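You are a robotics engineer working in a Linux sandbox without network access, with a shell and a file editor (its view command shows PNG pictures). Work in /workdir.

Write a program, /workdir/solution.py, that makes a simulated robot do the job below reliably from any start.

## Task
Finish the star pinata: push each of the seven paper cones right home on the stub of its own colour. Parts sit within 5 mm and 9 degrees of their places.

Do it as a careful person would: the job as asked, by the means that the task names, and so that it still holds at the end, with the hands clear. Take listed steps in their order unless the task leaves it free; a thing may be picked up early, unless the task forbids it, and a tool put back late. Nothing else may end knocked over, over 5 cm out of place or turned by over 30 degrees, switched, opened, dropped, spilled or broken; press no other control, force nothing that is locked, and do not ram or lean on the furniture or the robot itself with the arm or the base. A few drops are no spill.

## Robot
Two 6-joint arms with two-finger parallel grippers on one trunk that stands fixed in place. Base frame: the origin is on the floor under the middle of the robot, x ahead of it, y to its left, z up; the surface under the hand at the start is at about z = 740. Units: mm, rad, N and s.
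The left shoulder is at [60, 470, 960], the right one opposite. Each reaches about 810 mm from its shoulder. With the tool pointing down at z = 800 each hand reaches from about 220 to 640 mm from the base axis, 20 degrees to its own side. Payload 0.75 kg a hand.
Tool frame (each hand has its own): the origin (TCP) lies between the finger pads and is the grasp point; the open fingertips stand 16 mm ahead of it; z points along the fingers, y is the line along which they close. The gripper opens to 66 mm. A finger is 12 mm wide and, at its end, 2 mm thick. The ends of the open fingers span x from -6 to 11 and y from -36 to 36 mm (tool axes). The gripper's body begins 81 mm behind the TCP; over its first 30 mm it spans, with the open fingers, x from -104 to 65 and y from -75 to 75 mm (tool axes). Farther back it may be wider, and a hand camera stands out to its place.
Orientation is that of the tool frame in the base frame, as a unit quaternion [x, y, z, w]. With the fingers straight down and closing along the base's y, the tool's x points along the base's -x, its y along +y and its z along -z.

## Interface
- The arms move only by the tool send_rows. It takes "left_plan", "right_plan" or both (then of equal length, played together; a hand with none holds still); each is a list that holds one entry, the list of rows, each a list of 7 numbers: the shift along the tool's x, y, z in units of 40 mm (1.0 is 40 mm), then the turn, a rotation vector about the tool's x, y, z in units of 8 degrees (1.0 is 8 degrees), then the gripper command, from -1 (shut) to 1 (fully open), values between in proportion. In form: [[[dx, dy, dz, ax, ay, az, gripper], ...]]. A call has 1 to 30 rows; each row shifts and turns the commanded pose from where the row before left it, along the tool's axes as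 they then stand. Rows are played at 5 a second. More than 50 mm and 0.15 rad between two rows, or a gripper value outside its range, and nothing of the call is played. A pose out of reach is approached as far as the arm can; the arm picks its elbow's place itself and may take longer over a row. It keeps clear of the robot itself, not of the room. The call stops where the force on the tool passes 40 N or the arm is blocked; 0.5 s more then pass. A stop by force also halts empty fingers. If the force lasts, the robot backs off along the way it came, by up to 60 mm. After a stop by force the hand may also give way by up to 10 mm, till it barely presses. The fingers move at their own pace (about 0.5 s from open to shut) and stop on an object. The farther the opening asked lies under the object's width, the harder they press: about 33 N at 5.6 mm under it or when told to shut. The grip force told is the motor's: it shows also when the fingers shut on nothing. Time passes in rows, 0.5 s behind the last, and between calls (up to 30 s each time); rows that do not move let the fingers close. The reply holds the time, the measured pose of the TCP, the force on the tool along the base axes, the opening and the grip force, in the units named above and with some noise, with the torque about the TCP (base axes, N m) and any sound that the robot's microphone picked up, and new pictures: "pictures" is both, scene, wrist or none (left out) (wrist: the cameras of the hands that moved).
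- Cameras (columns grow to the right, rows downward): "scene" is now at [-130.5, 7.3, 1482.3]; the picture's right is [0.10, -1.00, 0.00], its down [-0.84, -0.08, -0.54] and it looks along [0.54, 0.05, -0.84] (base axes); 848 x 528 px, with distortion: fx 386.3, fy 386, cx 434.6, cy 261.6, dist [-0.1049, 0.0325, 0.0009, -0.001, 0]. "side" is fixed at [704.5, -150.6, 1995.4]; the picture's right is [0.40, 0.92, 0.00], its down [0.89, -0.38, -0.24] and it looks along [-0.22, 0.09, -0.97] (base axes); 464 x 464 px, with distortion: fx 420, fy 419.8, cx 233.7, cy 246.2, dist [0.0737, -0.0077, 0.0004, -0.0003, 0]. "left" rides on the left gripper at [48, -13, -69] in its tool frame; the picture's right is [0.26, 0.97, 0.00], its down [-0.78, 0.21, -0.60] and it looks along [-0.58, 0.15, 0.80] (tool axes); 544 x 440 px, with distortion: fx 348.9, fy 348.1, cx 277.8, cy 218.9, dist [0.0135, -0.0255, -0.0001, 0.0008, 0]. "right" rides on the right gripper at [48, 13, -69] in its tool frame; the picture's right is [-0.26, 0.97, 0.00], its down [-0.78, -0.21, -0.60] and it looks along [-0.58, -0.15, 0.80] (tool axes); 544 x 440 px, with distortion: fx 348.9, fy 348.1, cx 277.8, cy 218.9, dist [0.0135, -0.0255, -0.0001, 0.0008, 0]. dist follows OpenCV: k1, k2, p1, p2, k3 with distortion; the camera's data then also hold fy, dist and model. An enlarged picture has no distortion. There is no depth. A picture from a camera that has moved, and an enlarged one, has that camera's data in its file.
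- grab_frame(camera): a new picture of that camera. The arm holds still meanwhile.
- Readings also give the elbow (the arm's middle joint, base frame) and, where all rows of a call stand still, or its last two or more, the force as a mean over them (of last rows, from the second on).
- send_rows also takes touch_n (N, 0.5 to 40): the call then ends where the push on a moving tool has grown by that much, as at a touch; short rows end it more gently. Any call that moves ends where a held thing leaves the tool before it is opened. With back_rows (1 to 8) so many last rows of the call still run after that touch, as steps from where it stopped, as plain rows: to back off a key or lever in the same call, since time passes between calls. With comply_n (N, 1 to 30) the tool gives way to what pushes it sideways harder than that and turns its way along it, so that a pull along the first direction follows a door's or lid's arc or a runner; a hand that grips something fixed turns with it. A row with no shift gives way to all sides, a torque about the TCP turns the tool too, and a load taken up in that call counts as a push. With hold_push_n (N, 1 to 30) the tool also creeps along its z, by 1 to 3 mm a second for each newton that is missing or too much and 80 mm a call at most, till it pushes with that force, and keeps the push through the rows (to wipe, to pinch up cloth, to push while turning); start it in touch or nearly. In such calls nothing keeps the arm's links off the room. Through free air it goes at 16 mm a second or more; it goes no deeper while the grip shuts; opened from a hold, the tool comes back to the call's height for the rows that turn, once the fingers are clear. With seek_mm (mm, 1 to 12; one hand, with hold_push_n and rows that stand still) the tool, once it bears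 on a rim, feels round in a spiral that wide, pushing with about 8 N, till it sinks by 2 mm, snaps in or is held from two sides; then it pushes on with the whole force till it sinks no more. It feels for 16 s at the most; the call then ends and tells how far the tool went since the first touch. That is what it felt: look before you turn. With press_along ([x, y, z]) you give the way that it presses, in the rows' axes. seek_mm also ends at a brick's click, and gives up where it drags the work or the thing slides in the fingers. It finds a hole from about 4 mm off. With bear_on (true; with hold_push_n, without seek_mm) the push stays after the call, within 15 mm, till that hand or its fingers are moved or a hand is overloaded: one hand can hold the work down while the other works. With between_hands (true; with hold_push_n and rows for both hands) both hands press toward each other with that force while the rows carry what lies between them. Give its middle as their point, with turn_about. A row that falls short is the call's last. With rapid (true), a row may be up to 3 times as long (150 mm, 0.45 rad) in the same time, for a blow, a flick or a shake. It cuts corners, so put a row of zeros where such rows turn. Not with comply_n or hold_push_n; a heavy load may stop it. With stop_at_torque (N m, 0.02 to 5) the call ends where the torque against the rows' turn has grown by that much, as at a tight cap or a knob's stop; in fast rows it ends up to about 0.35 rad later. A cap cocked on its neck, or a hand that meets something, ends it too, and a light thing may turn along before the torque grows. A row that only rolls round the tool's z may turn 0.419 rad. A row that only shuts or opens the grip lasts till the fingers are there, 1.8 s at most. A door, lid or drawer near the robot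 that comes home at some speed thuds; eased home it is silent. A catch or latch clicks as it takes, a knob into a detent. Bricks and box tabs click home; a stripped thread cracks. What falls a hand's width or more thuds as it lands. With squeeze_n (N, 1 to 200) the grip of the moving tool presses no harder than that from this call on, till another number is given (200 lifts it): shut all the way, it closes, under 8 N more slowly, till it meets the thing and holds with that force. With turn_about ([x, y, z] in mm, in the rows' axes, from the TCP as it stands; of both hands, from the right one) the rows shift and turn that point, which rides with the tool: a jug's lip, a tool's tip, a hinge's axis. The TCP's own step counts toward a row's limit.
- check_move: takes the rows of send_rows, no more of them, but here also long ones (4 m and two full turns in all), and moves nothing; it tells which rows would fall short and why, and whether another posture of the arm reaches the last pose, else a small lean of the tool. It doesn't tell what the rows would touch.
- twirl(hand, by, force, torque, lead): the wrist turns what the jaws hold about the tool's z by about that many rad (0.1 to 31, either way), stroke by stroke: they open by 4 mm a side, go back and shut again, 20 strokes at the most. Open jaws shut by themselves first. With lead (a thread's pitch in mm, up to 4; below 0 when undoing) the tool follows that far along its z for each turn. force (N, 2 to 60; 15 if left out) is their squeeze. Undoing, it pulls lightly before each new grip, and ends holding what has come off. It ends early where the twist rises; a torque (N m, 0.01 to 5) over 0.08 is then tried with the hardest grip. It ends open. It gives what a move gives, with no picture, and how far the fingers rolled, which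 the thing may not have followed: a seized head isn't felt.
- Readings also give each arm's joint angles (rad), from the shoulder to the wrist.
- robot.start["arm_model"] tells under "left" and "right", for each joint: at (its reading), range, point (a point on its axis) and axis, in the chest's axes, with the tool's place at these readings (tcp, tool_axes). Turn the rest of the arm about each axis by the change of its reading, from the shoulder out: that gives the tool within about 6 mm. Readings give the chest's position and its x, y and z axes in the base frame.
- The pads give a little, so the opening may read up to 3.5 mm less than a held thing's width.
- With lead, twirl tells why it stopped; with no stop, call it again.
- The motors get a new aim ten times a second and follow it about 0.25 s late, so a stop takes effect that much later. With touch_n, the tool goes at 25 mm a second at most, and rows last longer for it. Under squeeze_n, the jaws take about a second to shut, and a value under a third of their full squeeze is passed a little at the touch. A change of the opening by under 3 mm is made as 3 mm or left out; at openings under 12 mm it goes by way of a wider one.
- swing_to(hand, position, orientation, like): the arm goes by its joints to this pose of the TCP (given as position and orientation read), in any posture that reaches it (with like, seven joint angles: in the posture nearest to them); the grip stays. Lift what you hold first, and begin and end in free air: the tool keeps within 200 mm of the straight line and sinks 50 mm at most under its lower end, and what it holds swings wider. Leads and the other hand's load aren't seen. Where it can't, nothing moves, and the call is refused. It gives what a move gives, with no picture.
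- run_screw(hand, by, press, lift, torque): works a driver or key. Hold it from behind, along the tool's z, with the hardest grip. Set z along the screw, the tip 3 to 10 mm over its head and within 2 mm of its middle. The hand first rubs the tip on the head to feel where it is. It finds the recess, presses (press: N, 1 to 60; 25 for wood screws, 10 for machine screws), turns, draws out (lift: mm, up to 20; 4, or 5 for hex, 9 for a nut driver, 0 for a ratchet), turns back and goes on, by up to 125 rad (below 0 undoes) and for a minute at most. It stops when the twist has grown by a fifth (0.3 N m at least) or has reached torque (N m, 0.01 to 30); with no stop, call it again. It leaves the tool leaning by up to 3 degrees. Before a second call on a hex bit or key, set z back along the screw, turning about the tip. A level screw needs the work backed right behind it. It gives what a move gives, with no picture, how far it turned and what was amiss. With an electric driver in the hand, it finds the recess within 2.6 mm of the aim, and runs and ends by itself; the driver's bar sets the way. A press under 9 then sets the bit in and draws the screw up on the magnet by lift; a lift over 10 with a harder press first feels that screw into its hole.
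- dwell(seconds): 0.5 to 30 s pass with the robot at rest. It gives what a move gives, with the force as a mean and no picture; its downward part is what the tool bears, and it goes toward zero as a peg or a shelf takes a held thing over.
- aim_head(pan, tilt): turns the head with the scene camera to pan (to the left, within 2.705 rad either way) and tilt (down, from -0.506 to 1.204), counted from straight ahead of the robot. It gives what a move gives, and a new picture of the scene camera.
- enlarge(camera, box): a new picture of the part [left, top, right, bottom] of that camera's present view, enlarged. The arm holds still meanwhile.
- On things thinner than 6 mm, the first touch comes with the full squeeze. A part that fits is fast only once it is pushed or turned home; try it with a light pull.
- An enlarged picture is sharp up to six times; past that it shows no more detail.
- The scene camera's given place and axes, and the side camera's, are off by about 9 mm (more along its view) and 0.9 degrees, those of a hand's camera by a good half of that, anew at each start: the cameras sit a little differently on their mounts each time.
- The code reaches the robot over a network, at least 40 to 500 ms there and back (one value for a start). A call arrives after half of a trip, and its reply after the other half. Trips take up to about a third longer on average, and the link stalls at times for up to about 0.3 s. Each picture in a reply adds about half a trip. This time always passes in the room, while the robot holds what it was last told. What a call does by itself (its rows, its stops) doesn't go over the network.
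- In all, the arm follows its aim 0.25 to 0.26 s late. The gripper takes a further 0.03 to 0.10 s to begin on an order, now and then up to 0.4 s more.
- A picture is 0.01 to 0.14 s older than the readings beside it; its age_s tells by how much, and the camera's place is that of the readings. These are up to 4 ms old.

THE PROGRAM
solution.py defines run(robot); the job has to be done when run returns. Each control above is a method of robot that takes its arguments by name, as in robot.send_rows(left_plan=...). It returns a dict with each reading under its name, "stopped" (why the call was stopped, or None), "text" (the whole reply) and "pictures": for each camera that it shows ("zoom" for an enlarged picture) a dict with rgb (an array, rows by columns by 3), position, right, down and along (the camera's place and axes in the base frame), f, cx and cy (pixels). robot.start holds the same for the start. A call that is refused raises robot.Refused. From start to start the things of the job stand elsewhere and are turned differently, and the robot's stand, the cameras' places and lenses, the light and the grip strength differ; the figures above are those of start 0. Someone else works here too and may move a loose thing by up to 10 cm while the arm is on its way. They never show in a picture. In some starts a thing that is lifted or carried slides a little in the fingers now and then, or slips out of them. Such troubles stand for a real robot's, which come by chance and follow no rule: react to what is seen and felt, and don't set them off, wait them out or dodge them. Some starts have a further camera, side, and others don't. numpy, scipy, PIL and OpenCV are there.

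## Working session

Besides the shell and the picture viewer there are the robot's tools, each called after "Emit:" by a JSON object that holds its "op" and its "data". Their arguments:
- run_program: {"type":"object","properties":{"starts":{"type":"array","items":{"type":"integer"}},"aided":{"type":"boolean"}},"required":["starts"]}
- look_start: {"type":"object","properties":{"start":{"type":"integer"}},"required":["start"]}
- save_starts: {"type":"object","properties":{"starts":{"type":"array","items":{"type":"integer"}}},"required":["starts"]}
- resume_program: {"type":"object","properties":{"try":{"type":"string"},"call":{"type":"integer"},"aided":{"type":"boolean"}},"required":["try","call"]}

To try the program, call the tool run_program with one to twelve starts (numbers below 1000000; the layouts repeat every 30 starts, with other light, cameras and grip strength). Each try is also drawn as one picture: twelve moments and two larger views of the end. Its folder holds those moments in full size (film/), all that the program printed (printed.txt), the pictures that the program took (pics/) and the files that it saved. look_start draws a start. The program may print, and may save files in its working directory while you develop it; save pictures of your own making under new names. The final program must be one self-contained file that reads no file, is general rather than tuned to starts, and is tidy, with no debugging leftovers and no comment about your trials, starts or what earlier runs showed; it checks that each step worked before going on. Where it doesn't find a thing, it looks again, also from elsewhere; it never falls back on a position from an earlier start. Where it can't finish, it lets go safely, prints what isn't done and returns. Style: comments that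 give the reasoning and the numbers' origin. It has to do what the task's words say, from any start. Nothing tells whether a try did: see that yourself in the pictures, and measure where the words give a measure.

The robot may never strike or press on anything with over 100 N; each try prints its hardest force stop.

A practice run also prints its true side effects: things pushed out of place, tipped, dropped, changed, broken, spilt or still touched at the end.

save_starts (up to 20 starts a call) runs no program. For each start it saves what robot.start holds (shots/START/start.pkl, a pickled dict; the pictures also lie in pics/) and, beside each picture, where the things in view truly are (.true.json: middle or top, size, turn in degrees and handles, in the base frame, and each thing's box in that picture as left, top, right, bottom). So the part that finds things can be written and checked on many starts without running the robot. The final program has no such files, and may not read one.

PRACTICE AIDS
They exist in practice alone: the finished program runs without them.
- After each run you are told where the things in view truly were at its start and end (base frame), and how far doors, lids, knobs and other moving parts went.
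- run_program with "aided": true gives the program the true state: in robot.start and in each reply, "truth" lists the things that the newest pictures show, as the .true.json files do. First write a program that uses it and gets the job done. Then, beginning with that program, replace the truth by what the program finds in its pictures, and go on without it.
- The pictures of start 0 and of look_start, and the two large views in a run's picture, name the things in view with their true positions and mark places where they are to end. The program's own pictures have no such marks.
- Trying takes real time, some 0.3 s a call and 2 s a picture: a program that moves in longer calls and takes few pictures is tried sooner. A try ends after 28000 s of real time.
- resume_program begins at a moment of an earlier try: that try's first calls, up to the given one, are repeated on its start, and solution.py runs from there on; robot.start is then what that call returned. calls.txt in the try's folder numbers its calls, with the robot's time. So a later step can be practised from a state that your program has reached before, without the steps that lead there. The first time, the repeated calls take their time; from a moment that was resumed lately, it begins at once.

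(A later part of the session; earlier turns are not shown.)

```bash
cd /workdir; cat src/p3_arm.py
```

```text
# ------------------------------------------------------------------------------------------------
# The arms. Lengths and joint ranges are those of the robot's arm model; at zero readings an arm
# points straight up, and its joints turn about z, y, y, z, y, z.
# ------------------------------------------------------------------------------------------------
UPPER_ARM = np.array([59.6, 0.0, 300.0])
FOREARM = 300.0
HAND = 199.7
CRANK = np.arctan2(UPPER_ARM[0], UPPER_ARM[2])
LOWEST = np.array([-3.054, -1.815, 0.035, -3.054, -1.833, -3.054])
HIGHEST = np.array([3.054, 1.222, 3.107, 3.054, 2.199, 3.054])
FRICTION = np.array([0.12, 0.55, 0.33, 0.15, 0.2, 0.2]) * DEG   # the least that each joint trails by

# How far the joints' zeros, and an arm's base as the scene camera sees it, may fairly be off.
ERROR_SCALE = np.r_[np.full(6, 2 * DEG), np.full(3, 8.0), np.full(3, 0.7 * DEG)]
SIGHTING_NOISE = np.array([2, 2, 2, 0.7 * DEG, 0.7 * DEG, DEG])


def links(joints):
    """The elbow, the wrist and the tool's pose, counted from the shoulder."""
    q = np.moveaxis(joints, -1, 0)
    upper = about(2, q[0]) @ about(1, q[1])
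    fore = upper @ about(1, q[2])
    tool = fore @ about(2, q[3]) @ about(1, q[4]) @ about(2, q[5])
    elbow = upper @ UPPER_ARM
    wrist = elbow + fore[..., 2] * FOREARM
    return elbow, wrist, pose(tool, wrist + tool[..., 2] * HAND)


def postures(tool):
    """Both sets of joints that reach a pose; out of reach, the elbow comes out straight."""
    x, y, z = np.moveaxis(tool[..., :3, 3] - HAND * tool[..., :3, 2], -1, 0)
    upper = np.linalg.norm(UPPER_ARM)
    bend = np.arccos(np.clip((x * x + y * y + z * z - upper ** 2 - FOREARM ** 2)
                             / (2 * upper * FOREARM), -1, 1))
    waist = np.arctan2(y, x)
    shoulder = (np.arctan2(np.hypot(x, y), z) - CRANK
                - np.arctan2(FOREARM * np.sin(bend), upper + FOREARM * np.cos(bend)))
    elbow = bend + CRANK
    r = np.swapaxes(about(2, waist) @ about(1, shoulder + elbow), -1, -2) @ tool[..., :3, :3]
    roll, spin = np.arctan2(r[..., 1, 2], r[..., 0, 2]), np.arctan2(r[..., 2, 1], -r[..., 2, 0])
    pitch = np.arccos(np.clip(r[..., 2, 2], -1, 1))
    return np.stack([np.stack([waist, shoulder, elbow, roll, pitch, spin], -1),
                     np.stack([waist, shoulder, elbow, wrap(roll + np.pi), -pitch, wrap(spin + np.pi)], -1)])


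def nearest(options, joints):
    return options[np.argmin(np.abs(options - joints).sum(-1))]


def between(start, end, count):
    """Even steps from one pose to another, without the first and with the last."""
    return twisted(start, np.outer(np.arange(1, count + 1) / count, twist(start, end)))


def past_straight_wrist(corners):
    """The same way, with corners added where the wrist bends over to its other side.

    Rows are poses, and those of a straight wrist do not tell how the forearm is rolled. So the two
    rolling joints keep still while the wrist is within 0.3 rad of straight.
    """
    way = [corners[0]]
    for start, end in zip(corners, corners[1:]):
        if start[4] * end[4] < 0:
            shares = np.clip((abs(start[4]) + np.array([-0.3, 0, 0.3])) / abs(end[4] - start[4]), 0, 1)
            before, middle, after = start + shares[:, None] * (end - start)
            before[3::2] = after[3::2] = middle[3::2]
            way += [before, after]
        way.append(end)
    return way


def eased_steps(start, end):
    """Rows' worth of joints from one set to another, slower at both ends so that nothing is jolted."""
    if np.allclose(start, end):
        return []
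    shares = np.linspace(0, 1, 200)
    tools = links(start + shares[:, None] * (end - start))[2]
    steps = twist(tools[:-1], tools[1:])
    # A row may move by 50 mm and 0.15 rad; 32 and 0.12 leave room for the bias.
    turns = np.maximum(np.linalg.norm(steps[:, 3:], axis=1), np.abs(end - start).max() / len(steps))
    rows = np.maximum(np.linalg.norm(steps[:, :3], axis=1) / 32, turns / 0.12)
    done = np.cumsum(rows) - rows
    rows /= np.clip((np.minimum(done, rows.sum() - done) + 0.7) / 2.5, 0, 1)
    done = np.r_[0, np.cumsum(rows)]
    marks = np.linspace(0, done[-1], int(done[-1]) + 2)[1:]
    return list(start + np.interp(marks, done, shares)[:, None] * (end - start))


class Link:
    """The line to the robot; it keeps the latest reply."""

    def __init__(self, robot):
        self.robot = robot
        self.reply = robot.start

    def call(self, control, **arguments):
        try:
            reply = getattr(self.robot, control)(**arguments)
        except self.robot.Refused as refusal:
            raise Trouble(f"{control} was refused: {refusal}") from None
        self.reply = {**self.reply, **reply}
        return reply

    def picture(self, camera):
        return self.call("grab_frame", camera=camera)["pictures"][camera]


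class Arm:
    """One arm. "Joints" are readings; a "hand" is the pose that the tool is believed to have."""

    def __init__(self, link, name):
        self.link, self.name = link, name
        self.side = 1 if name == "left" else -1
        # The left arm counts its three rolling joints the other way round.
        self.signs = np.where([1, 0, 0, 1, 0, 1], -self.side, 1)
        start = link.robot.start
        place = np.add(start["chest position"], start["arm_model"][name]["point"][1])
        self.shoulder = pose(place=place)
        self.mount = inv(self.reading) @ given_camera(start["pictures"][name])
        self.errors = np.zeros(12)
        self.sightings, self.borne_out = [], 0
        self.rest = nearest(self.postures(pose(about(1, np.pi), [360, 560 * self.side, 1100])), [0, 0, 1.5, 0, 1.5, 0])
        self.dice = np.random.default_rng(0)
        self.whim = 0                    # after a mishap, how much chance has a say in the next way
        self.opening = OPEN
        self.planes = []                 # the y of held cones' axes and mouths, as the camera tells them
        self.held = None                 # a held cone's pose in the tool's frame
        self.way_out = None              # where to go first, in a straight line, from among things
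        self.resume()

    def resume(self):
        """Goes on from where the arm stands, as after a stop."""
        self.aim, self.aligned = self.reading, False
        self.goal = self.joints
        self.bias = np.zeros(6)
        self.slack = np.zeros(6)

    def read(self, what):
        return self.link.reply[f"{self.name}_{what}"]

    @property
    def reading(self):
        return pose(Rotation.from_quat(self.read("orientation")).as_matrix(), self.read("position"))

    @property
    def joints(self):
        told = np.delete(self.read("joint angles"), 2) * self.signs
        if abs(told[4]) < 0.1:
            return told
        return nearest(postures(inv(self.shoulder) @ self.reading), told)

    def frames(self, joints, errors=None):
        """The elbow, the wrist and the hand in the room."""
        errors = self.errors if errors is None else errors
        base = twisted(self.shoulder, errors[6:])
        elbow, wrist, tool = links(joints + errors[:6])
        return elbow @ base[:3, :3].T + base[:3, 3], wrist @ base[:3, :3].T + base[:3, 3], base @ tool

    @property
    def hand(self):
        return self.frames(self.joints)[2]

    def postures(self, hands):
        return postures(inv(twisted(self.shoulder, self.errors[6:])) @ hands) - self.errors[:6]

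    def look(self):
        self.play([self.goal], pictures="wrist")
        return View(self.link.reply["pictures"][self.name], self.hand @ self.mount)

    def learn(self, seen, known):
        """Notes where the ball shows and where it is known to be; gives the first as it now seems."""
        offset = inv(self.hand) @ seen
        self.sightings.append((self.joints, offset, known))
        self.refit()
        return self.hand @ offset

    def review(self, stayed):
        """Keeps the latest sightings only if a survey has found the ball still in its place."""
        if not stayed and self.borne_out < len(self.sightings):
            del self.sightings[self.borne_out:]
            self.refit()
        self.borne_out = len(self.sightings)

    def refit(self):
        """Fits the arm's errors so that the ball shows to its camera where it is known to be."""
        if not self.sightings:
            self.errors = np.zeros(12)
            return
        joints, offsets, places = (np.array(column) for column in zip(*self.sightings))

        def misses(scaled):
            miss = twist(places, self.frames(joints, scaled * ERROR_SCALE)[2] @ offsets) / SIGHTING_NOISE
            # A sighting that fits badly as a whole loses its weight.
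            miss /= (1 + (miss ** 2).sum(1, keepdims=True) / 25) ** 0.25
            return np.r_[miss.ravel(), scaled]
        self.errors = least_squares(misses, self.errors / ERROR_SCALE).x * ERROR_SCALE

    def take_up(self, step):
        """A joint that turns back stays put until its aim has crossed the friction: lead by that."""
        self.slack = np.clip(self.slack + 3 * step, -FRICTION, FRICTION)
        return self.slack

    def play(self, path, **options):
        """Plays a row for each set of joints."""
        aims = [self.aim]
        for joints, step in zip(path, np.diff([self.goal, *path], axis=0)):
            aim = self.shoulder @ links(joints + self.take_up(step) + self.bias)[2]
            # A new bias can make a step longer than a row may be.
            size = np.linalg.norm(twist(aims[-1], aim).reshape(2, 3), axis=1) / [48, 0.145]
            aims += list(between(aims[-1], aim, int(size.max()) + 1))
        steps = inv(aims[:-1]) @ aims[1:]
        rows = np.c_[steps[:, :3, 3] / 40, turn_vector(steps[:, :3, :3]) / (8 * DEG),
                     np.full(len(steps), 2 * self.opening / OPEN - 1)]
        for first in range(0, len(rows), 30):
            self.move("send_rows", **{f"{self.name}_plan": [rows[first:first + 30].tolist()]}, **options)
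        self.aim, self.goal = aims[-1], path[-1]

    def move(self, control, **arguments):
        stopped = self.link.call(control, **arguments)["stopped"]
        if stopped:
            self.resume()
            raise Trouble(f"the {self.name} arm was stopped: {stopped}")

    def align(self):
        """Rows are steps from the robot's aim, which it does not tell; naming a pose sets that aim."""
        aim = self.shoulder @ links(self.goal + self.bias)[2]
        self.move("swing_to", hand=self.name, position=aim[:3, 3].tolist(),
                  orientation=Rotation.from_matrix(aim[:3, :3]).as_quat().tolist(),
                  like=np.insert(self.goal * self.signs, 2, 0).tolist())
        self.aim, self.aligned = aim, True

    def follow(self, corners):
        """Goes through these sets of joints."""
        path = [step for start, end in zip([self.goal, *corners], corners) for step in eased_steps(start, end)]
        self.play(path or [self.goal])
        if np.abs(self.joints - self.goal).max() > 0.3:
            self.resume()
            raise Trouble(f"the {self.name} arm has not come to the posture that was planned")

    def line(self, hands, stride=10.0):
        """Goes through these poses on straight lines, at `stride` mm a row at most."""
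        path, joints = [], self.goal
        for start, end in zip([self.frames(joints)[2]] + list(hands), hands):
            step = twist(start, end)
            count = int(max(np.linalg.norm(step[:3]), 160 * np.linalg.norm(step[3:])) / stride) + 1
            for hand in between(start, end, count):
                joints = nearest(self.postures(hand), joints)
                path.append(joints)
        self.play(path)

    def correct(self, wanted):
        """The soft joints come to rest short of where they are wanted; aiming farther makes that up."""
        miss = wanted - self.joints
        self.take_up(miss)
        self.bias = np.clip(self.bias + 0.7 * miss, -5 * DEG, 5 * DEG)

    def settle(self, hand, within, stride=10.0):
        """Goes straight to a pose and corrects until it is within so many mm."""
        self.line([hand], stride)
        place, spent = self.hand, 0.0
        for _ in range(6):
            miss = distance(self.hand, hand)
            if miss < within:
                break
            # Friction holds a joint for a few mm of its aim. What holds for 25 is in the way.
            if distance(self.hand, place) > 0.3 * miss:
                place, spent = self.hand, 0.0
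            if spent > 25:
                self.resume()
                raise Trouble(f"something is in the {self.name} arm's way")
            spent += 0.7 * miss
            self.correct(self.goal)
            self.line([hand])

    def worm(self, hand, frame, radius):
        """Goes to a pose near by, circling round the frame's z on the way."""
        count = np.arange(1, 13)
        size = radius * np.minimum(np.minimum(count, 12 - count) / 2, 1)
        circle = on_round(0, size, count * 45 * DEG) @ frame[:3, :3].T
        hands = np.concatenate([between(self.frames(self.goal)[2], hand, 6), [hand] * 6])
        self.line(shifted(hands, circle))

    def grip(self, opening, **options):
        """Sets the fingers and waits for them; gives the gap that they reach."""
        self.opening = opening
        self.play([self.goal] * 4, **options)
        return self.read("finger_gap")
```

```bash
cd /workdir; cat src/p5_job.py
```

```text
# ------------------------------------------------------------------------------------------------
# The job
# ------------------------------------------------------------------------------------------------
CONE_SQUEEZE = 12.0      # a cone cracks at about 20 N
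BALL_SQUEEZE = 200.0     # all that the gripper has
BALL_EASE = 13.0         # aimed this much higher, the hand takes half of the ball's 13 N
ENTRY = np.array([1.0, 0.0, 0.0])    # a held cone is some 1 mm nearer to the camera than it looks
STEPS = 45               # seven cones and a few moves of the ball, with ample room for mishaps


class Job:
    def __init__(self, robot):
        self.link = Link(robot)
        self.arms = [Arm(self.link, name) for name in ("left", "right")]
        self.prepared = False
        self.layout = Layout()
        self.level = pose()          # what sets the head camera's given pose right
        self.feet = []               # places where things have been seen to stand
        self.spots = None            # places known to be on the table
        self.carried = None          # the colour in a hand, the cone as it rested, and the grip
        self.target = None           # where the ball is being brought
        self.strokes = 0             # made toward that target
        self.ball_placed = False     # the ball has been placed for the next cone
        self.tries = 0               # made to put on the carried cone
        self.searches = 0

    # -- Moving through free air ---------------------------------------------------------------

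    def go(self, arm, joints):
        others = [arm_beads(other, other.joints, OPEN, held_beads(other)) for other in self.arms if other is not arm]
        arm.follow(route(arm, joints, self.layout.room(more=others)))

    def withdraw(self, arm):
        """Lets go of all but a cone that is being carried, and gets out from among the things."""
        if arm.held is None and arm.opening < OPEN:
            arm.grip(OPEN)
        if arm.way_out is not None:
            way_out, arm.way_out = arm.way_out, None
            arm.line([way_out])

    def park(self):
        """Both hands go high up at the sides, where they hide nothing from the head."""
        for arm in self.arms:
            self.withdraw(arm)
            if np.abs(arm.goal - arm.rest).max() > 0.05:
                self.go(arm, arm.rest)
            if arm.held is not None and arm.read("finger_gap") < 8:
                print(f"The {self.carried.colour} cone has slipped out.")
                arm.held = self.carried = None
                arm.grip(OPEN)
            if not arm.aligned and arm.held is None:
                arm.align()

    # -- Looking with the head -----------------------------------------------------------------

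    def zoom(self, wide, point, half):
        """An enlarged view of so many mm above and below a point."""
        half = np.minimum(half * wide.scale(point) * np.array([1.6, 1.0]), wide.size / 2 - 1)
        middle = np.clip(wide.project(point), half, wide.size - 1 - half)
        box = np.round(np.r_[middle - half, middle + half]).astype(int).tolist()
        picture = self.link.call("enlarge", camera="scene", box=box)["pictures"]["zoom"]
        return View(picture, self.level @ given_camera(picture))

    def wide_view(self):
        picture = self.link.picture("scene")
        return View(picture, self.level @ given_camera(picture))

    def survey_ball(self, wide):
        """The ball's pose and a close view of it."""
        guess, _ = search_ball(wide)
        close = self.zoom(wide, guess[:3, 3] + 20 * UP, 165)
        first = self.layout.ball is None
        doubt = [15, 15, 9, 0.7, 0.7, 8] if first else [15, 15, 0.5, 0.2, 0.2, 8]
        ball, share, shape = guess, 0, ball_shape(self.layout.seated, False)
        for search in (14, 4):
            ball, share = fit_outline(close, shape, guess, doubt, search, start=ball)
        log("ball", share)
        if share < 0.25:
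            raise Trouble("the head does not find the ball")
        if first:
            # The ball stands upright at a known height: that tells the camera's tilt and height.
            tilt = turn(np.cross(ball[:3, 2], UP))
            self.level = pose(tilt, wide.eye - tilt @ wide.eye)
            self.level[2, 3] += BALL_Z - (self.level @ ball)[2, 3]
            ball = self.level @ ball
        return ball_pose(*ball[:2, 3], yaw_of(ball)), close.within(inv(self.level)) if first else close

    def survey_cone(self, wide, colour, layout):
        """A loose cone's pose, or None."""
        solids = layout.star_solids()
        last, tried = self.layout.loose.get(colour), []
        for _, guess in search_cone(wide, colour, wide.cover(solids, 4)):
            middle = (guess @ along(55))[:3, 3]
            if all(np.linalg.norm(wide.project(middle) - pixel) > 25 for pixel in tried):
                tried.append(wide.project(middle))
                close = self.zoom(wide, middle, 100)
                cone = find_cone(close, colour, close.cover(solids, 3), last)
                if cone is not None:
                    return cone
        # A cone that cannot be made out behind the ball is taken to be where it was last seen.
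        if last is not None:
            axis = wide.project(carry(last, np.outer(np.arange(0, 100, 5), UP)))
            if wide.lookup(wide.cover(solids, 10), axis).mean() > 0.3:
                return last
        return None

    def survey(self):
        self.park()
        old, wide = self.layout, self.wide_view()
        ball, close = self.survey_ball(wide)
        wide = wide if old.ball is not None else wide.within(inv(self.level))
        new = Layout(ball, leaflet=old.leaflet or search_leaflet(wide, wide.cover(ball_solids(ball), 4)))
        colours = [colour for colour in ORDER if not self.carried or colour != self.carried.colour]
        # Only what is on top can stand in front of a cone on the ball.
        top = cone_solids(ball @ along(SEAT)) if TOP in old.seated else [round_solid(ball, STUB_PROFILE)]
        measured = []
        for colour in colours:
            if old.ball is not None and colour not in old.loose:
                may_be, cone = find_seated(close, ball, colour, close.cover([] if colour == TOP else top))
                if cone is not None:
                    new.seated[colour] = cone
                    measured.append(colour)
                elif may_be and colour in old.seated:
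                    new.seated[colour] = old.seated[colour]
        for colour in colours:
            cone = None if colour in measured else self.survey_cone(wide, colour, new)
            if cone is not None:
                new.loose[colour] = cone
                new.seated.pop(colour, None)
        for arm in self.arms:
            arm.review(old.ball is None or distance(old.ball, ball) + 100 * abs(turn_to(old.ball, ball)) < 7)
        self.layout = new
        self.feet += [cone[:2, 3] for cone in new.loose.values()] + [ball[:2, 3] + [-40, y] for y in (-40, 40)]
        self.spots = table_spots(np.array(self.feet))

    # -- Looking with a hand -------------------------------------------------------------------

    @staticmethod
    def hidden_from(arm, view):
        solids = finger_solids(arm.hand, arm.read("finger_gap"))
        if arm.held is not None:
            solids += cone_solids(arm.hand @ arm.held)
        return view.cover(solids, 1)

    def see_ball(self, arm, view, guess, doubt, start=None):
        """The ball as the hand's camera shows it, or None. `doubt` is in mm."""
        ball, share = guess if start is None else start, 0
        shape, hidden = ball_shape(self.layout.seated, True), self.hidden_from(arm, view)
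        for search in (1.5 * doubt, 3):
            ball, share = fit_outline(view, shape, guess, [doubt] * 3 + [0.35 * doubt] * 3, search, hidden, ball)
        log("see_ball", arm, view, guess, ball, share, hidden)
        return ball if share > 0.35 else None

    def see_cone(self, arm, view, colour, guess, doubt):
        """A loose or seated cone as the hand's camera shows it, or None."""
        screen = placed(inv(guess) @ self.layout.ball, star_screen(self.layout.seated, colour))
        cone, share = fit_outline(view, cone_shape(colour, colour in self.layout.seated, screen), guess,
                                  [doubt] * 3 + [0.3 * doubt] * 3, 1.5 * doubt, self.hidden_from(arm, view))
        log("see_cone", arm, view, guess, cone, share, colour)
        return with_y_toward(cone, guess[:3, 1]) if share > 0.4 else None

    def see_held(self, arm, on_stub=False):
        """Measures how the cone sits in the fingers. Gives the view.

        It can only slide and pivot in the plane between them. The first few looks tell just where
        that plane lies for this camera; from then on, one clear side of a cone is enough.
        """
        view = arm.look()
        if arm.read("finger_gap") < 8:
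            raise Trouble(f"the {arm.name} hand is empty")
        guess, across, usual = arm.held.copy(), 1.5, self.carried.grip is CONE_GRIP
        if usual and len(arm.planes) >= 5:
            guess[1, 2:], across = np.median(arm.planes[:9], 0), 0.2
            guess = with_y_toward(pose(unit(guess[:3, :3].T).T, guess[:3, 3]), [0, 1, 0])
        own, shape = view.within(arm.hand @ guess), cone_shape(self.carried.colour, on_stub)
        cone, share = max((fit_outline(own, shape, pose(), [5, across, 5, across, 10, 1], search, sheen=True)
                           for search in (4, 8, 16)), key=lambda fit: fit[1])
        log("see_held", arm, view, guess @ cone, share, self.carried.colour)
        if share < 0.3:
            self.carried = self.carried._replace(grip=None)
            raise Trouble("the cone cannot be made out in the fingers")
        arm.held = with_y_toward(guess @ cone, [0, 1, 0])
        if usual and share > 0.85 and not on_stub:
            arm.planes.append(arm.held[1, 2:])
        return view

    def look_ahead(self, arm, colour, known, near):
        """Looks at a cone, or at the ball, from a safe way off: is it still there?

        Gives the thing's pose as the arm sees it.
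        """
        point = (known @ along(30))[:3, 3]
        self.go(arm, plan_look(arm, point, self.layout.room(), near))
        view = arm.look() if arm.held is None else self.see_held(arm)
        seen = self.see_cone(arm, view, colour, known, 9) if colour else self.see_ball(arm, view, known, 9)
        if seen is None:
            raise Trouble(f"the {f'{colour} cone' if colour else 'ball'} is not where it was")
        if not colour:
            seen = arm.learn(seen, known)
        if distance(seen, known) > 25:
            raise Trouble(f"the {f'{colour} cone' if colour else 'ball'} has moved")
        return seen

    def calibrate(self, arm):
        """Three views of the ball, with the wrist turned differently, tell an arm's errors."""
        ball = self.layout.ball
        for roll, pitch in ((0, 1.0), (0.9, 0.7), (-0.9, 0.7)):
            near = np.r_[np.arctan2(*(ball[:2, 3] - arm.shoulder[:2, 3])[::-1]), 0, 1.5, roll, pitch, -roll / 2]
            self.go(arm, plan_look(arm, ball[:3, 3], self.layout.room(), near))
            view = arm.look()
            seen = self.see_ball(arm, view, ball, 20, None if arm.sightings else search_ball(view)[0])
            if seen is not None:
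                arm.learn(seen, ball)
        if len(arm.sightings) < 2:
            raise Trouble(f"the {arm.name} hand does not find the ball")

    def search(self, missing):
        """The hands look over the table for cones, from place to place. Tells whether one was found."""
        if not missing or self.searches >= 4:
            return False
        self.searches += 1
        ball = self.layout.ball[:3, 3]
        points = [ball + [120, 0, -100], ball + [0, 100, -100], ball + [0, -100, -100]]
        for point in points + [np.array([x, y, TABLE]) for y in (200, 450, -450, -200) for x in (300, 550)]:
            arm = self.arms[int(point[1] < 0)]
            for other in self.arms:
                if other is not arm:
                    self.go(other, other.rest)
            near = np.r_[np.arctan2(*(point[:2] - arm.shoulder[:2, 3])[::-1]), 0, 1.5, 0, 1.2, 0]
            self.go(arm, plan_look(arm, point, self.layout.room(), near))
            view = arm.look()
            hidden = self.hidden_from(arm, view) | view.cover(self.layout.star_solids(), 4)
            for colour in missing:
                cone = find_cone(view, colour, hidden)
                if cone is not None:
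                    self.layout.loose[colour] = cone
                    return True
        return False

    # -- Handling ------------------------------------------------------------------------------

    def reach(self, plan, colour):
        """Brings the open fingers round a cone or, with no colour, a stub.

        Gives the plan's frame as the hand has seen it.
        """
        arm = plan.arm
        known = plan.frame if colour else self.layout.ball
        spin = pose() if colour else inv(known) @ plan.frame
        if colour in self.layout.seated:
            ball = self.look_ahead(arm, None, self.layout.ball, plan.joints)
            seen = with_y_toward(self.layout.copy(ball).cone(colour), plan.frame[:3, 1])
        else:
            seen = self.look_ahead(arm, colour, known, plan.joints)
        self.go(arm, nearest(arm.postures(drawn_back(seen @ spin, 1) @ plan.grip), plan.joints))
        for share, doubt in ((1, 7), (0.45, 3)):
            arm.settle(drawn_back(seen @ spin, share) @ plan.grip, 3)
            view = arm.look()
            closer = self.see_cone(arm, view, colour, seen, doubt) if colour else self.see_ball(arm, view, seen, doubt)
            if closer is None or distance(closer, seen) > 2 * doubt + 4:
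                raise Trouble(f"the {f'{colour} cone' if colour else 'ball'} is no longer before the hand")
            seen = closer
            arm.way_out = drawn_back(seen @ spin, 1) @ plan.grip
        arm.settle(seen @ spin @ plan.grip, 1.6, 6)
        if distance(arm.hand, seen @ spin @ plan.grip) > 5:
            raise Trouble(f"the {arm.name} arm falls short")
        return seen @ spin

    def grasp(self, plan, colour):
        arm, cone = plan.arm, self.layout.cone(colour)
        frame = self.reach(plan, colour)
        gap = arm.grip(0, squeeze_n=CONE_SQUEEZE)
        if not 18 < gap < 50:
            raise Trouble(f"the fingers have closed to {gap} mm, not on the {colour} cone")
        arm.held = inv(plan.grip)
        self.carried, self.tries = Carried(colour, cone, plan.grip), 0
        self.layout.loose.pop(colour, None)
        self.layout.seated.pop(colour, None)
        return frame

    def take(self, plan, colour):
        arm = plan.arm
        arm.way_out = shifted(self.grasp(plan, colour), LIFT * UP) @ plan.grip
        self.withdraw(arm)
        self.see_held(arm)

    def put_down(self, arm):
        colour, cone, grip = self.carried
        grip = inv(arm.held) if grip is None else grip
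        plan = plan_leave(arm, self.layout, colour, grip, upright(cone), self.spots)
        if plan is None:
            raise Trouble(f"there is no room to put down the {colour} cone")
        above = shifted(plan.frame, LIFT * UP) @ grip
        self.go(arm, nearest(arm.postures(above), plan.joints))
        self.see_held(arm)
        # However it sits in the fingers, the cone comes down until its lowest point is on the table.
        lowest = np.vstack(cone_solids(plan.frame @ grip @ arm.held))[:, 2].min()
        frame = shifted(plan.frame, max(TABLE - lowest, -2) * UP)
        arm.way_out = above
        arm.settle(shifted(frame, 12 * UP) @ grip, 3)
        arm.line([shifted(frame, -2 * UP) @ grip], 3)
        arm.way_out = drawn_back(frame, 1) @ grip
        arm.held = self.carried = None
        self.withdraw(arm)
        self.layout.loose[colour] = plan.frame

    def put_on(self, plan):
        """Brings the carried cone before its stub and slides it on. The plan's frame is the seat's."""
        arm, colour = plan.arm, self.carried.colour
        seat = inv(self.layout.ball) @ plan.frame

        def hand_at(offset):
            return ball @ seat @ pose(place=offset) @ inv(arm.held)

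        ball = self.look_ahead(arm, None, self.layout.ball, plan.joints)
        aside = plan_vantage(arm, self.layout, plan)
        self.go(arm, nearest(arm.postures(hand_at(aside)), plan.joints))
        looks = 0
        for offset, doubt in ((aside, 6), (STAND_OFF * UP, 3), ((OVERLAP + 11) * UP, 2)):
            arm.settle(hand_at(offset), 3, 8)
            closer = self.see_ball(arm, self.see_held(arm), ball, doubt if looks else 6)
            if closer is not None:
                ball, looks = closer, looks + 1
            arm.way_out = hand_at(STAND_OFF * UP)
        if not looks:
            raise Trouble(f"the {colour} stub is not before the cone")
        arm.settle(hand_at(ENTRY + (OVERLAP + 2) * UP), 1.2, 4)
        self.push_home(arm, ball, seat)

    def push_home(self, arm, ball, seat):
        """Pushes the carried cone along its stub until it rests on the rosette, and lets go.

        There is 1 mm of play; a cone that is farther off binds, and is worked loose by circling.
        The ball slides off at 7 N and the arm yields by 1.3 mm for each newton, so no push is aimed
        more than 6 mm ahead of where the cone has got to.
        """
        colour, last, stalls = self.carried.colour, np.inf, 0
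        while True:
            closer = self.see_ball(arm, self.see_held(arm, True), ball, 1.5)
            ball = ball if closer is None else closer
            frame = ball @ seat
            cone = inv(frame) @ arm.hand @ arm.held
            log("push", arm, colour, cone)
            gap = cone[2, 3]
            stalls, last = (stalls + 1, last) if gap > last - 1.2 else (0, gap)
            if (angle_between(cone[:3, 2], UP) > 12 * DEG or np.linalg.norm(cone[:2, 3]) > 7
                    or stalls > 4 or gap < -4):
                raise Trouble(f"the {colour} cone does not go on its stub")
            if stalls and gap < 2.5 or closer is not None and gap < 0.6:
                break
            # Once the stub guides the cone, the hand follows it instead of the pictures.
            guided = np.interp(gap, [OVERLAP - 12, OVERLAP - 4], [1, 0])
            place = ENTRY + max(guided, 0.5 * bool(stalls)) * (cone[:3, 3] - ENTRY)
            place[2] = max(gap - 6, -4.5)
            aimed = inv(frame) @ arm.frames(arm.goal)[2] @ arm.held
            wanted = pose(aimed[:3, :3] if guided > 0.8 else np.eye(3), place)
            arm.worm(frame @ wanted @ inv(arm.held), frame, 1.5 + stalls)
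        arm.way_out = drawn_back(frame, 1) @ inv(arm.held)
        arm.held = self.carried = None
        self.layout.seated[colour] = along(SEAT)
        self.withdraw(arm)

    def push_again(self, plan, colour):
        arm, rest = plan.arm, self.layout.seated[colour]
        seat = inv(self.layout.ball) @ plan.frame
        frame = self.grasp(plan, colour)
        try:
            self.push_home(arm, frame @ along(SEAT - rest[2, 3]) @ inv(seat), seat)
        except Trouble:
            arm.held = self.carried = None
            self.layout.seated[colour] = rest
            raise

    def move_ball(self, plan, path):
        """Takes the ball by a stub, and slides and turns it along a path."""
        arm = plan.arm
        frame = self.reach(plan, None)
        gap = arm.grip(0, squeeze_n=BALL_SQUEEZE)
        if not 24 < gap < 38:
            raise Trouble(f"the fingers have closed to {gap} mm, not on the stub")
        hands = frame @ inv(plan.frame) @ path @ inv(path[0]) @ plan.frame @ plan.grip
        slide, rest = np.split(shifted(hands, BALL_EASE * UP), [SLIDE_STEPS + 1])
        try:
            if distance(slide[0], slide[-1]) > 1:
                # The soft arm has to be led ahead of the ball, and is then eased back to it.
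                arm.line(slide, 6)
                log("carry", arm)
                way = unit((slide[-1] - slide[0])[:3, 3])
                lag = np.clip((slide[-1] - arm.hand)[:3, 3] @ way, 0, 30)
                arm.line([shifted(slide[-1], lag * way), slide[-1]], 4)
                log("carry", arm)
            arm.line([slide[-1], *rest, hands[-1]], 6)
            log("carry", arm)
        finally:
            reached = int(np.argmin(np.linalg.norm(twist(hands, arm.hand) * [1, 1, 1, 100, 100, 100], axis=1)))
            self.layout.ball = path[reached]
            arm.way_out = drawn_back(arm.hand @ inv(plan.grip), 1) @ plan.grip
        self.withdraw(arm)

    # -- Deciding ------------------------------------------------------------------------------

    def deliver(self, arm):
        """Puts on the carried cone or, if that cannot be done as it is held, puts it down."""
        colour, _, grip = self.carried
        self.tries += 1
        if self.tries <= 3 and (grip is CONE_GRIP or grip is LYING_GRIPS[0]):
            slid = twist(inv(grip), arm.held)
            plan = plan_put(arm, self.layout, colour, inv(arm.held))
            if plan.mark > 0 and np.linalg.norm(slid[:3]) < 10 and np.linalg.norm(slid[3:]) < 15 * DEG:
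                self.put_on(plan)
                self.ball_placed = False
                self.vary(0)
                return
        self.put_down(arm)

    def vary(self, whim):
        for arm in self.arms:
            arm.whim = min(whim, 8)

    def missing(self):
        present = [*self.layout.loose, *self.layout.seated, *(self.carried[:1] if self.carried else ())]
        return [colour for colour in ORDER if colour not in present]

    def step(self):
        """Does the next thing. Tells whether there was any."""
        for arm in self.arms:
            if arm.held is not None:
                self.deliver(arm)
                return True
        self.search(self.missing())
        if not self.layout.pending():
            return False
        for arm in self.arms:
            if len(arm.sightings) < 2:
                self.calibrate(arm)
                return True
        arms, layout = self.arms, self.layout
        if self.bring_ball():
            return True
        colour, plan = next_cone(arms, layout)
        if TOP not in layout.seated and (plan is None or not self.ball_placed and (plan.mark < GOOD or not layout.seated)):
            if self.aim_ball(False):
                return True
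        if plan is not None:
            log("plan", colour, plan)
            if colour in layout.seated:
                self.push_again(plan, colour)
            else:
                self.take(plan, colour)
                self.deliver(plan.arm)
            return True
        colour, plan = plan_shift(arms, layout, self.spots)
        if plan is not None:
            self.take(plan, colour)
            self.put_down(plan.arm)
            return True
        if TOP not in layout.seated and self.aim_ball(True):
            return True
        # With no way on, the head may have misjudged how a cone rests.
        return self.search(list(layout.loose))

    def aim_ball(self, thorough):
        """Chooses a better pose for the ball and sets out for it. Tells whether there was one."""
        self.target, self.strokes = plan_ball(self.arms, self.layout, self.spots, thorough), 0
        return self.bring_ball()

    def bring_ball(self):
        """Moves the ball toward its target. Tells whether there was a move to make."""
        arms, layout, target = self.arms, self.layout, self.target
        stroke = None
        if target is not None and self.strokes < 8 and not ball_there(layout.ball, target):
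            near = self.strokes and distance(layout.ball, target) < 40 and abs(turn_to(layout.ball, target)) < 15 * DEG
            if not near or worth(arms, layout, True) < worth(arms, layout.copy(target), True) - 8:
                stroke = plan_stroke(arms, layout, self.spots, target)
        if stroke is None:
            self.target = None
            return False
        log("stroke", self.target, *stroke)
        self.strokes += 1
        self.ball_placed = True
        self.move_ball(*stroke)
        return True

    def prepare(self):
        """Parks the arms, finds how the hands' cameras are mounted, and turns the head to the table."""
        self.park()
        for arm in self.arms:
            pictures = [self.link.robot.start["pictures"][arm.name], self.link.picture(arm.name)]
            arm.mount = shifted(arm.mount, search_camera_shift(pictures, arm.mount))
        self.link.call("aim_head", pan=-0.05, tilt=0.78)
        self.prepared = True

    def give_up(self):
        """Puts down a carried cone. Tells whether there was one."""
        holding = [arm for arm in self.arms if arm.held is not None]
        for arm in holding:
            self.put_down(arm)
        return bool(holding)


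Carried = namedtuple("Carried", "colour cone grip")


def run(robot):
    job = Job(robot)
    # The last few rounds serve only to empty the hands and to get them clear.
    for steps_left in range(STEPS, -4, -1):
        try:
            if not job.prepared:
                job.prepare()
            job.survey()
            if not (job.step() if steps_left > 0 else job.give_up()):
                job.park()
                break
        except Trouble as trouble:
            print(f"Trouble: {trouble}.")
            job.vary(job.arms[0].whim + 2)
    undone = [colour for colour in ORDER if colour not in job.layout.seated or colour in job.layout.pending()]
    print(f"Not done: the {', '.join(undone)} cone(s)." if undone else "All seven cones are home.")
```

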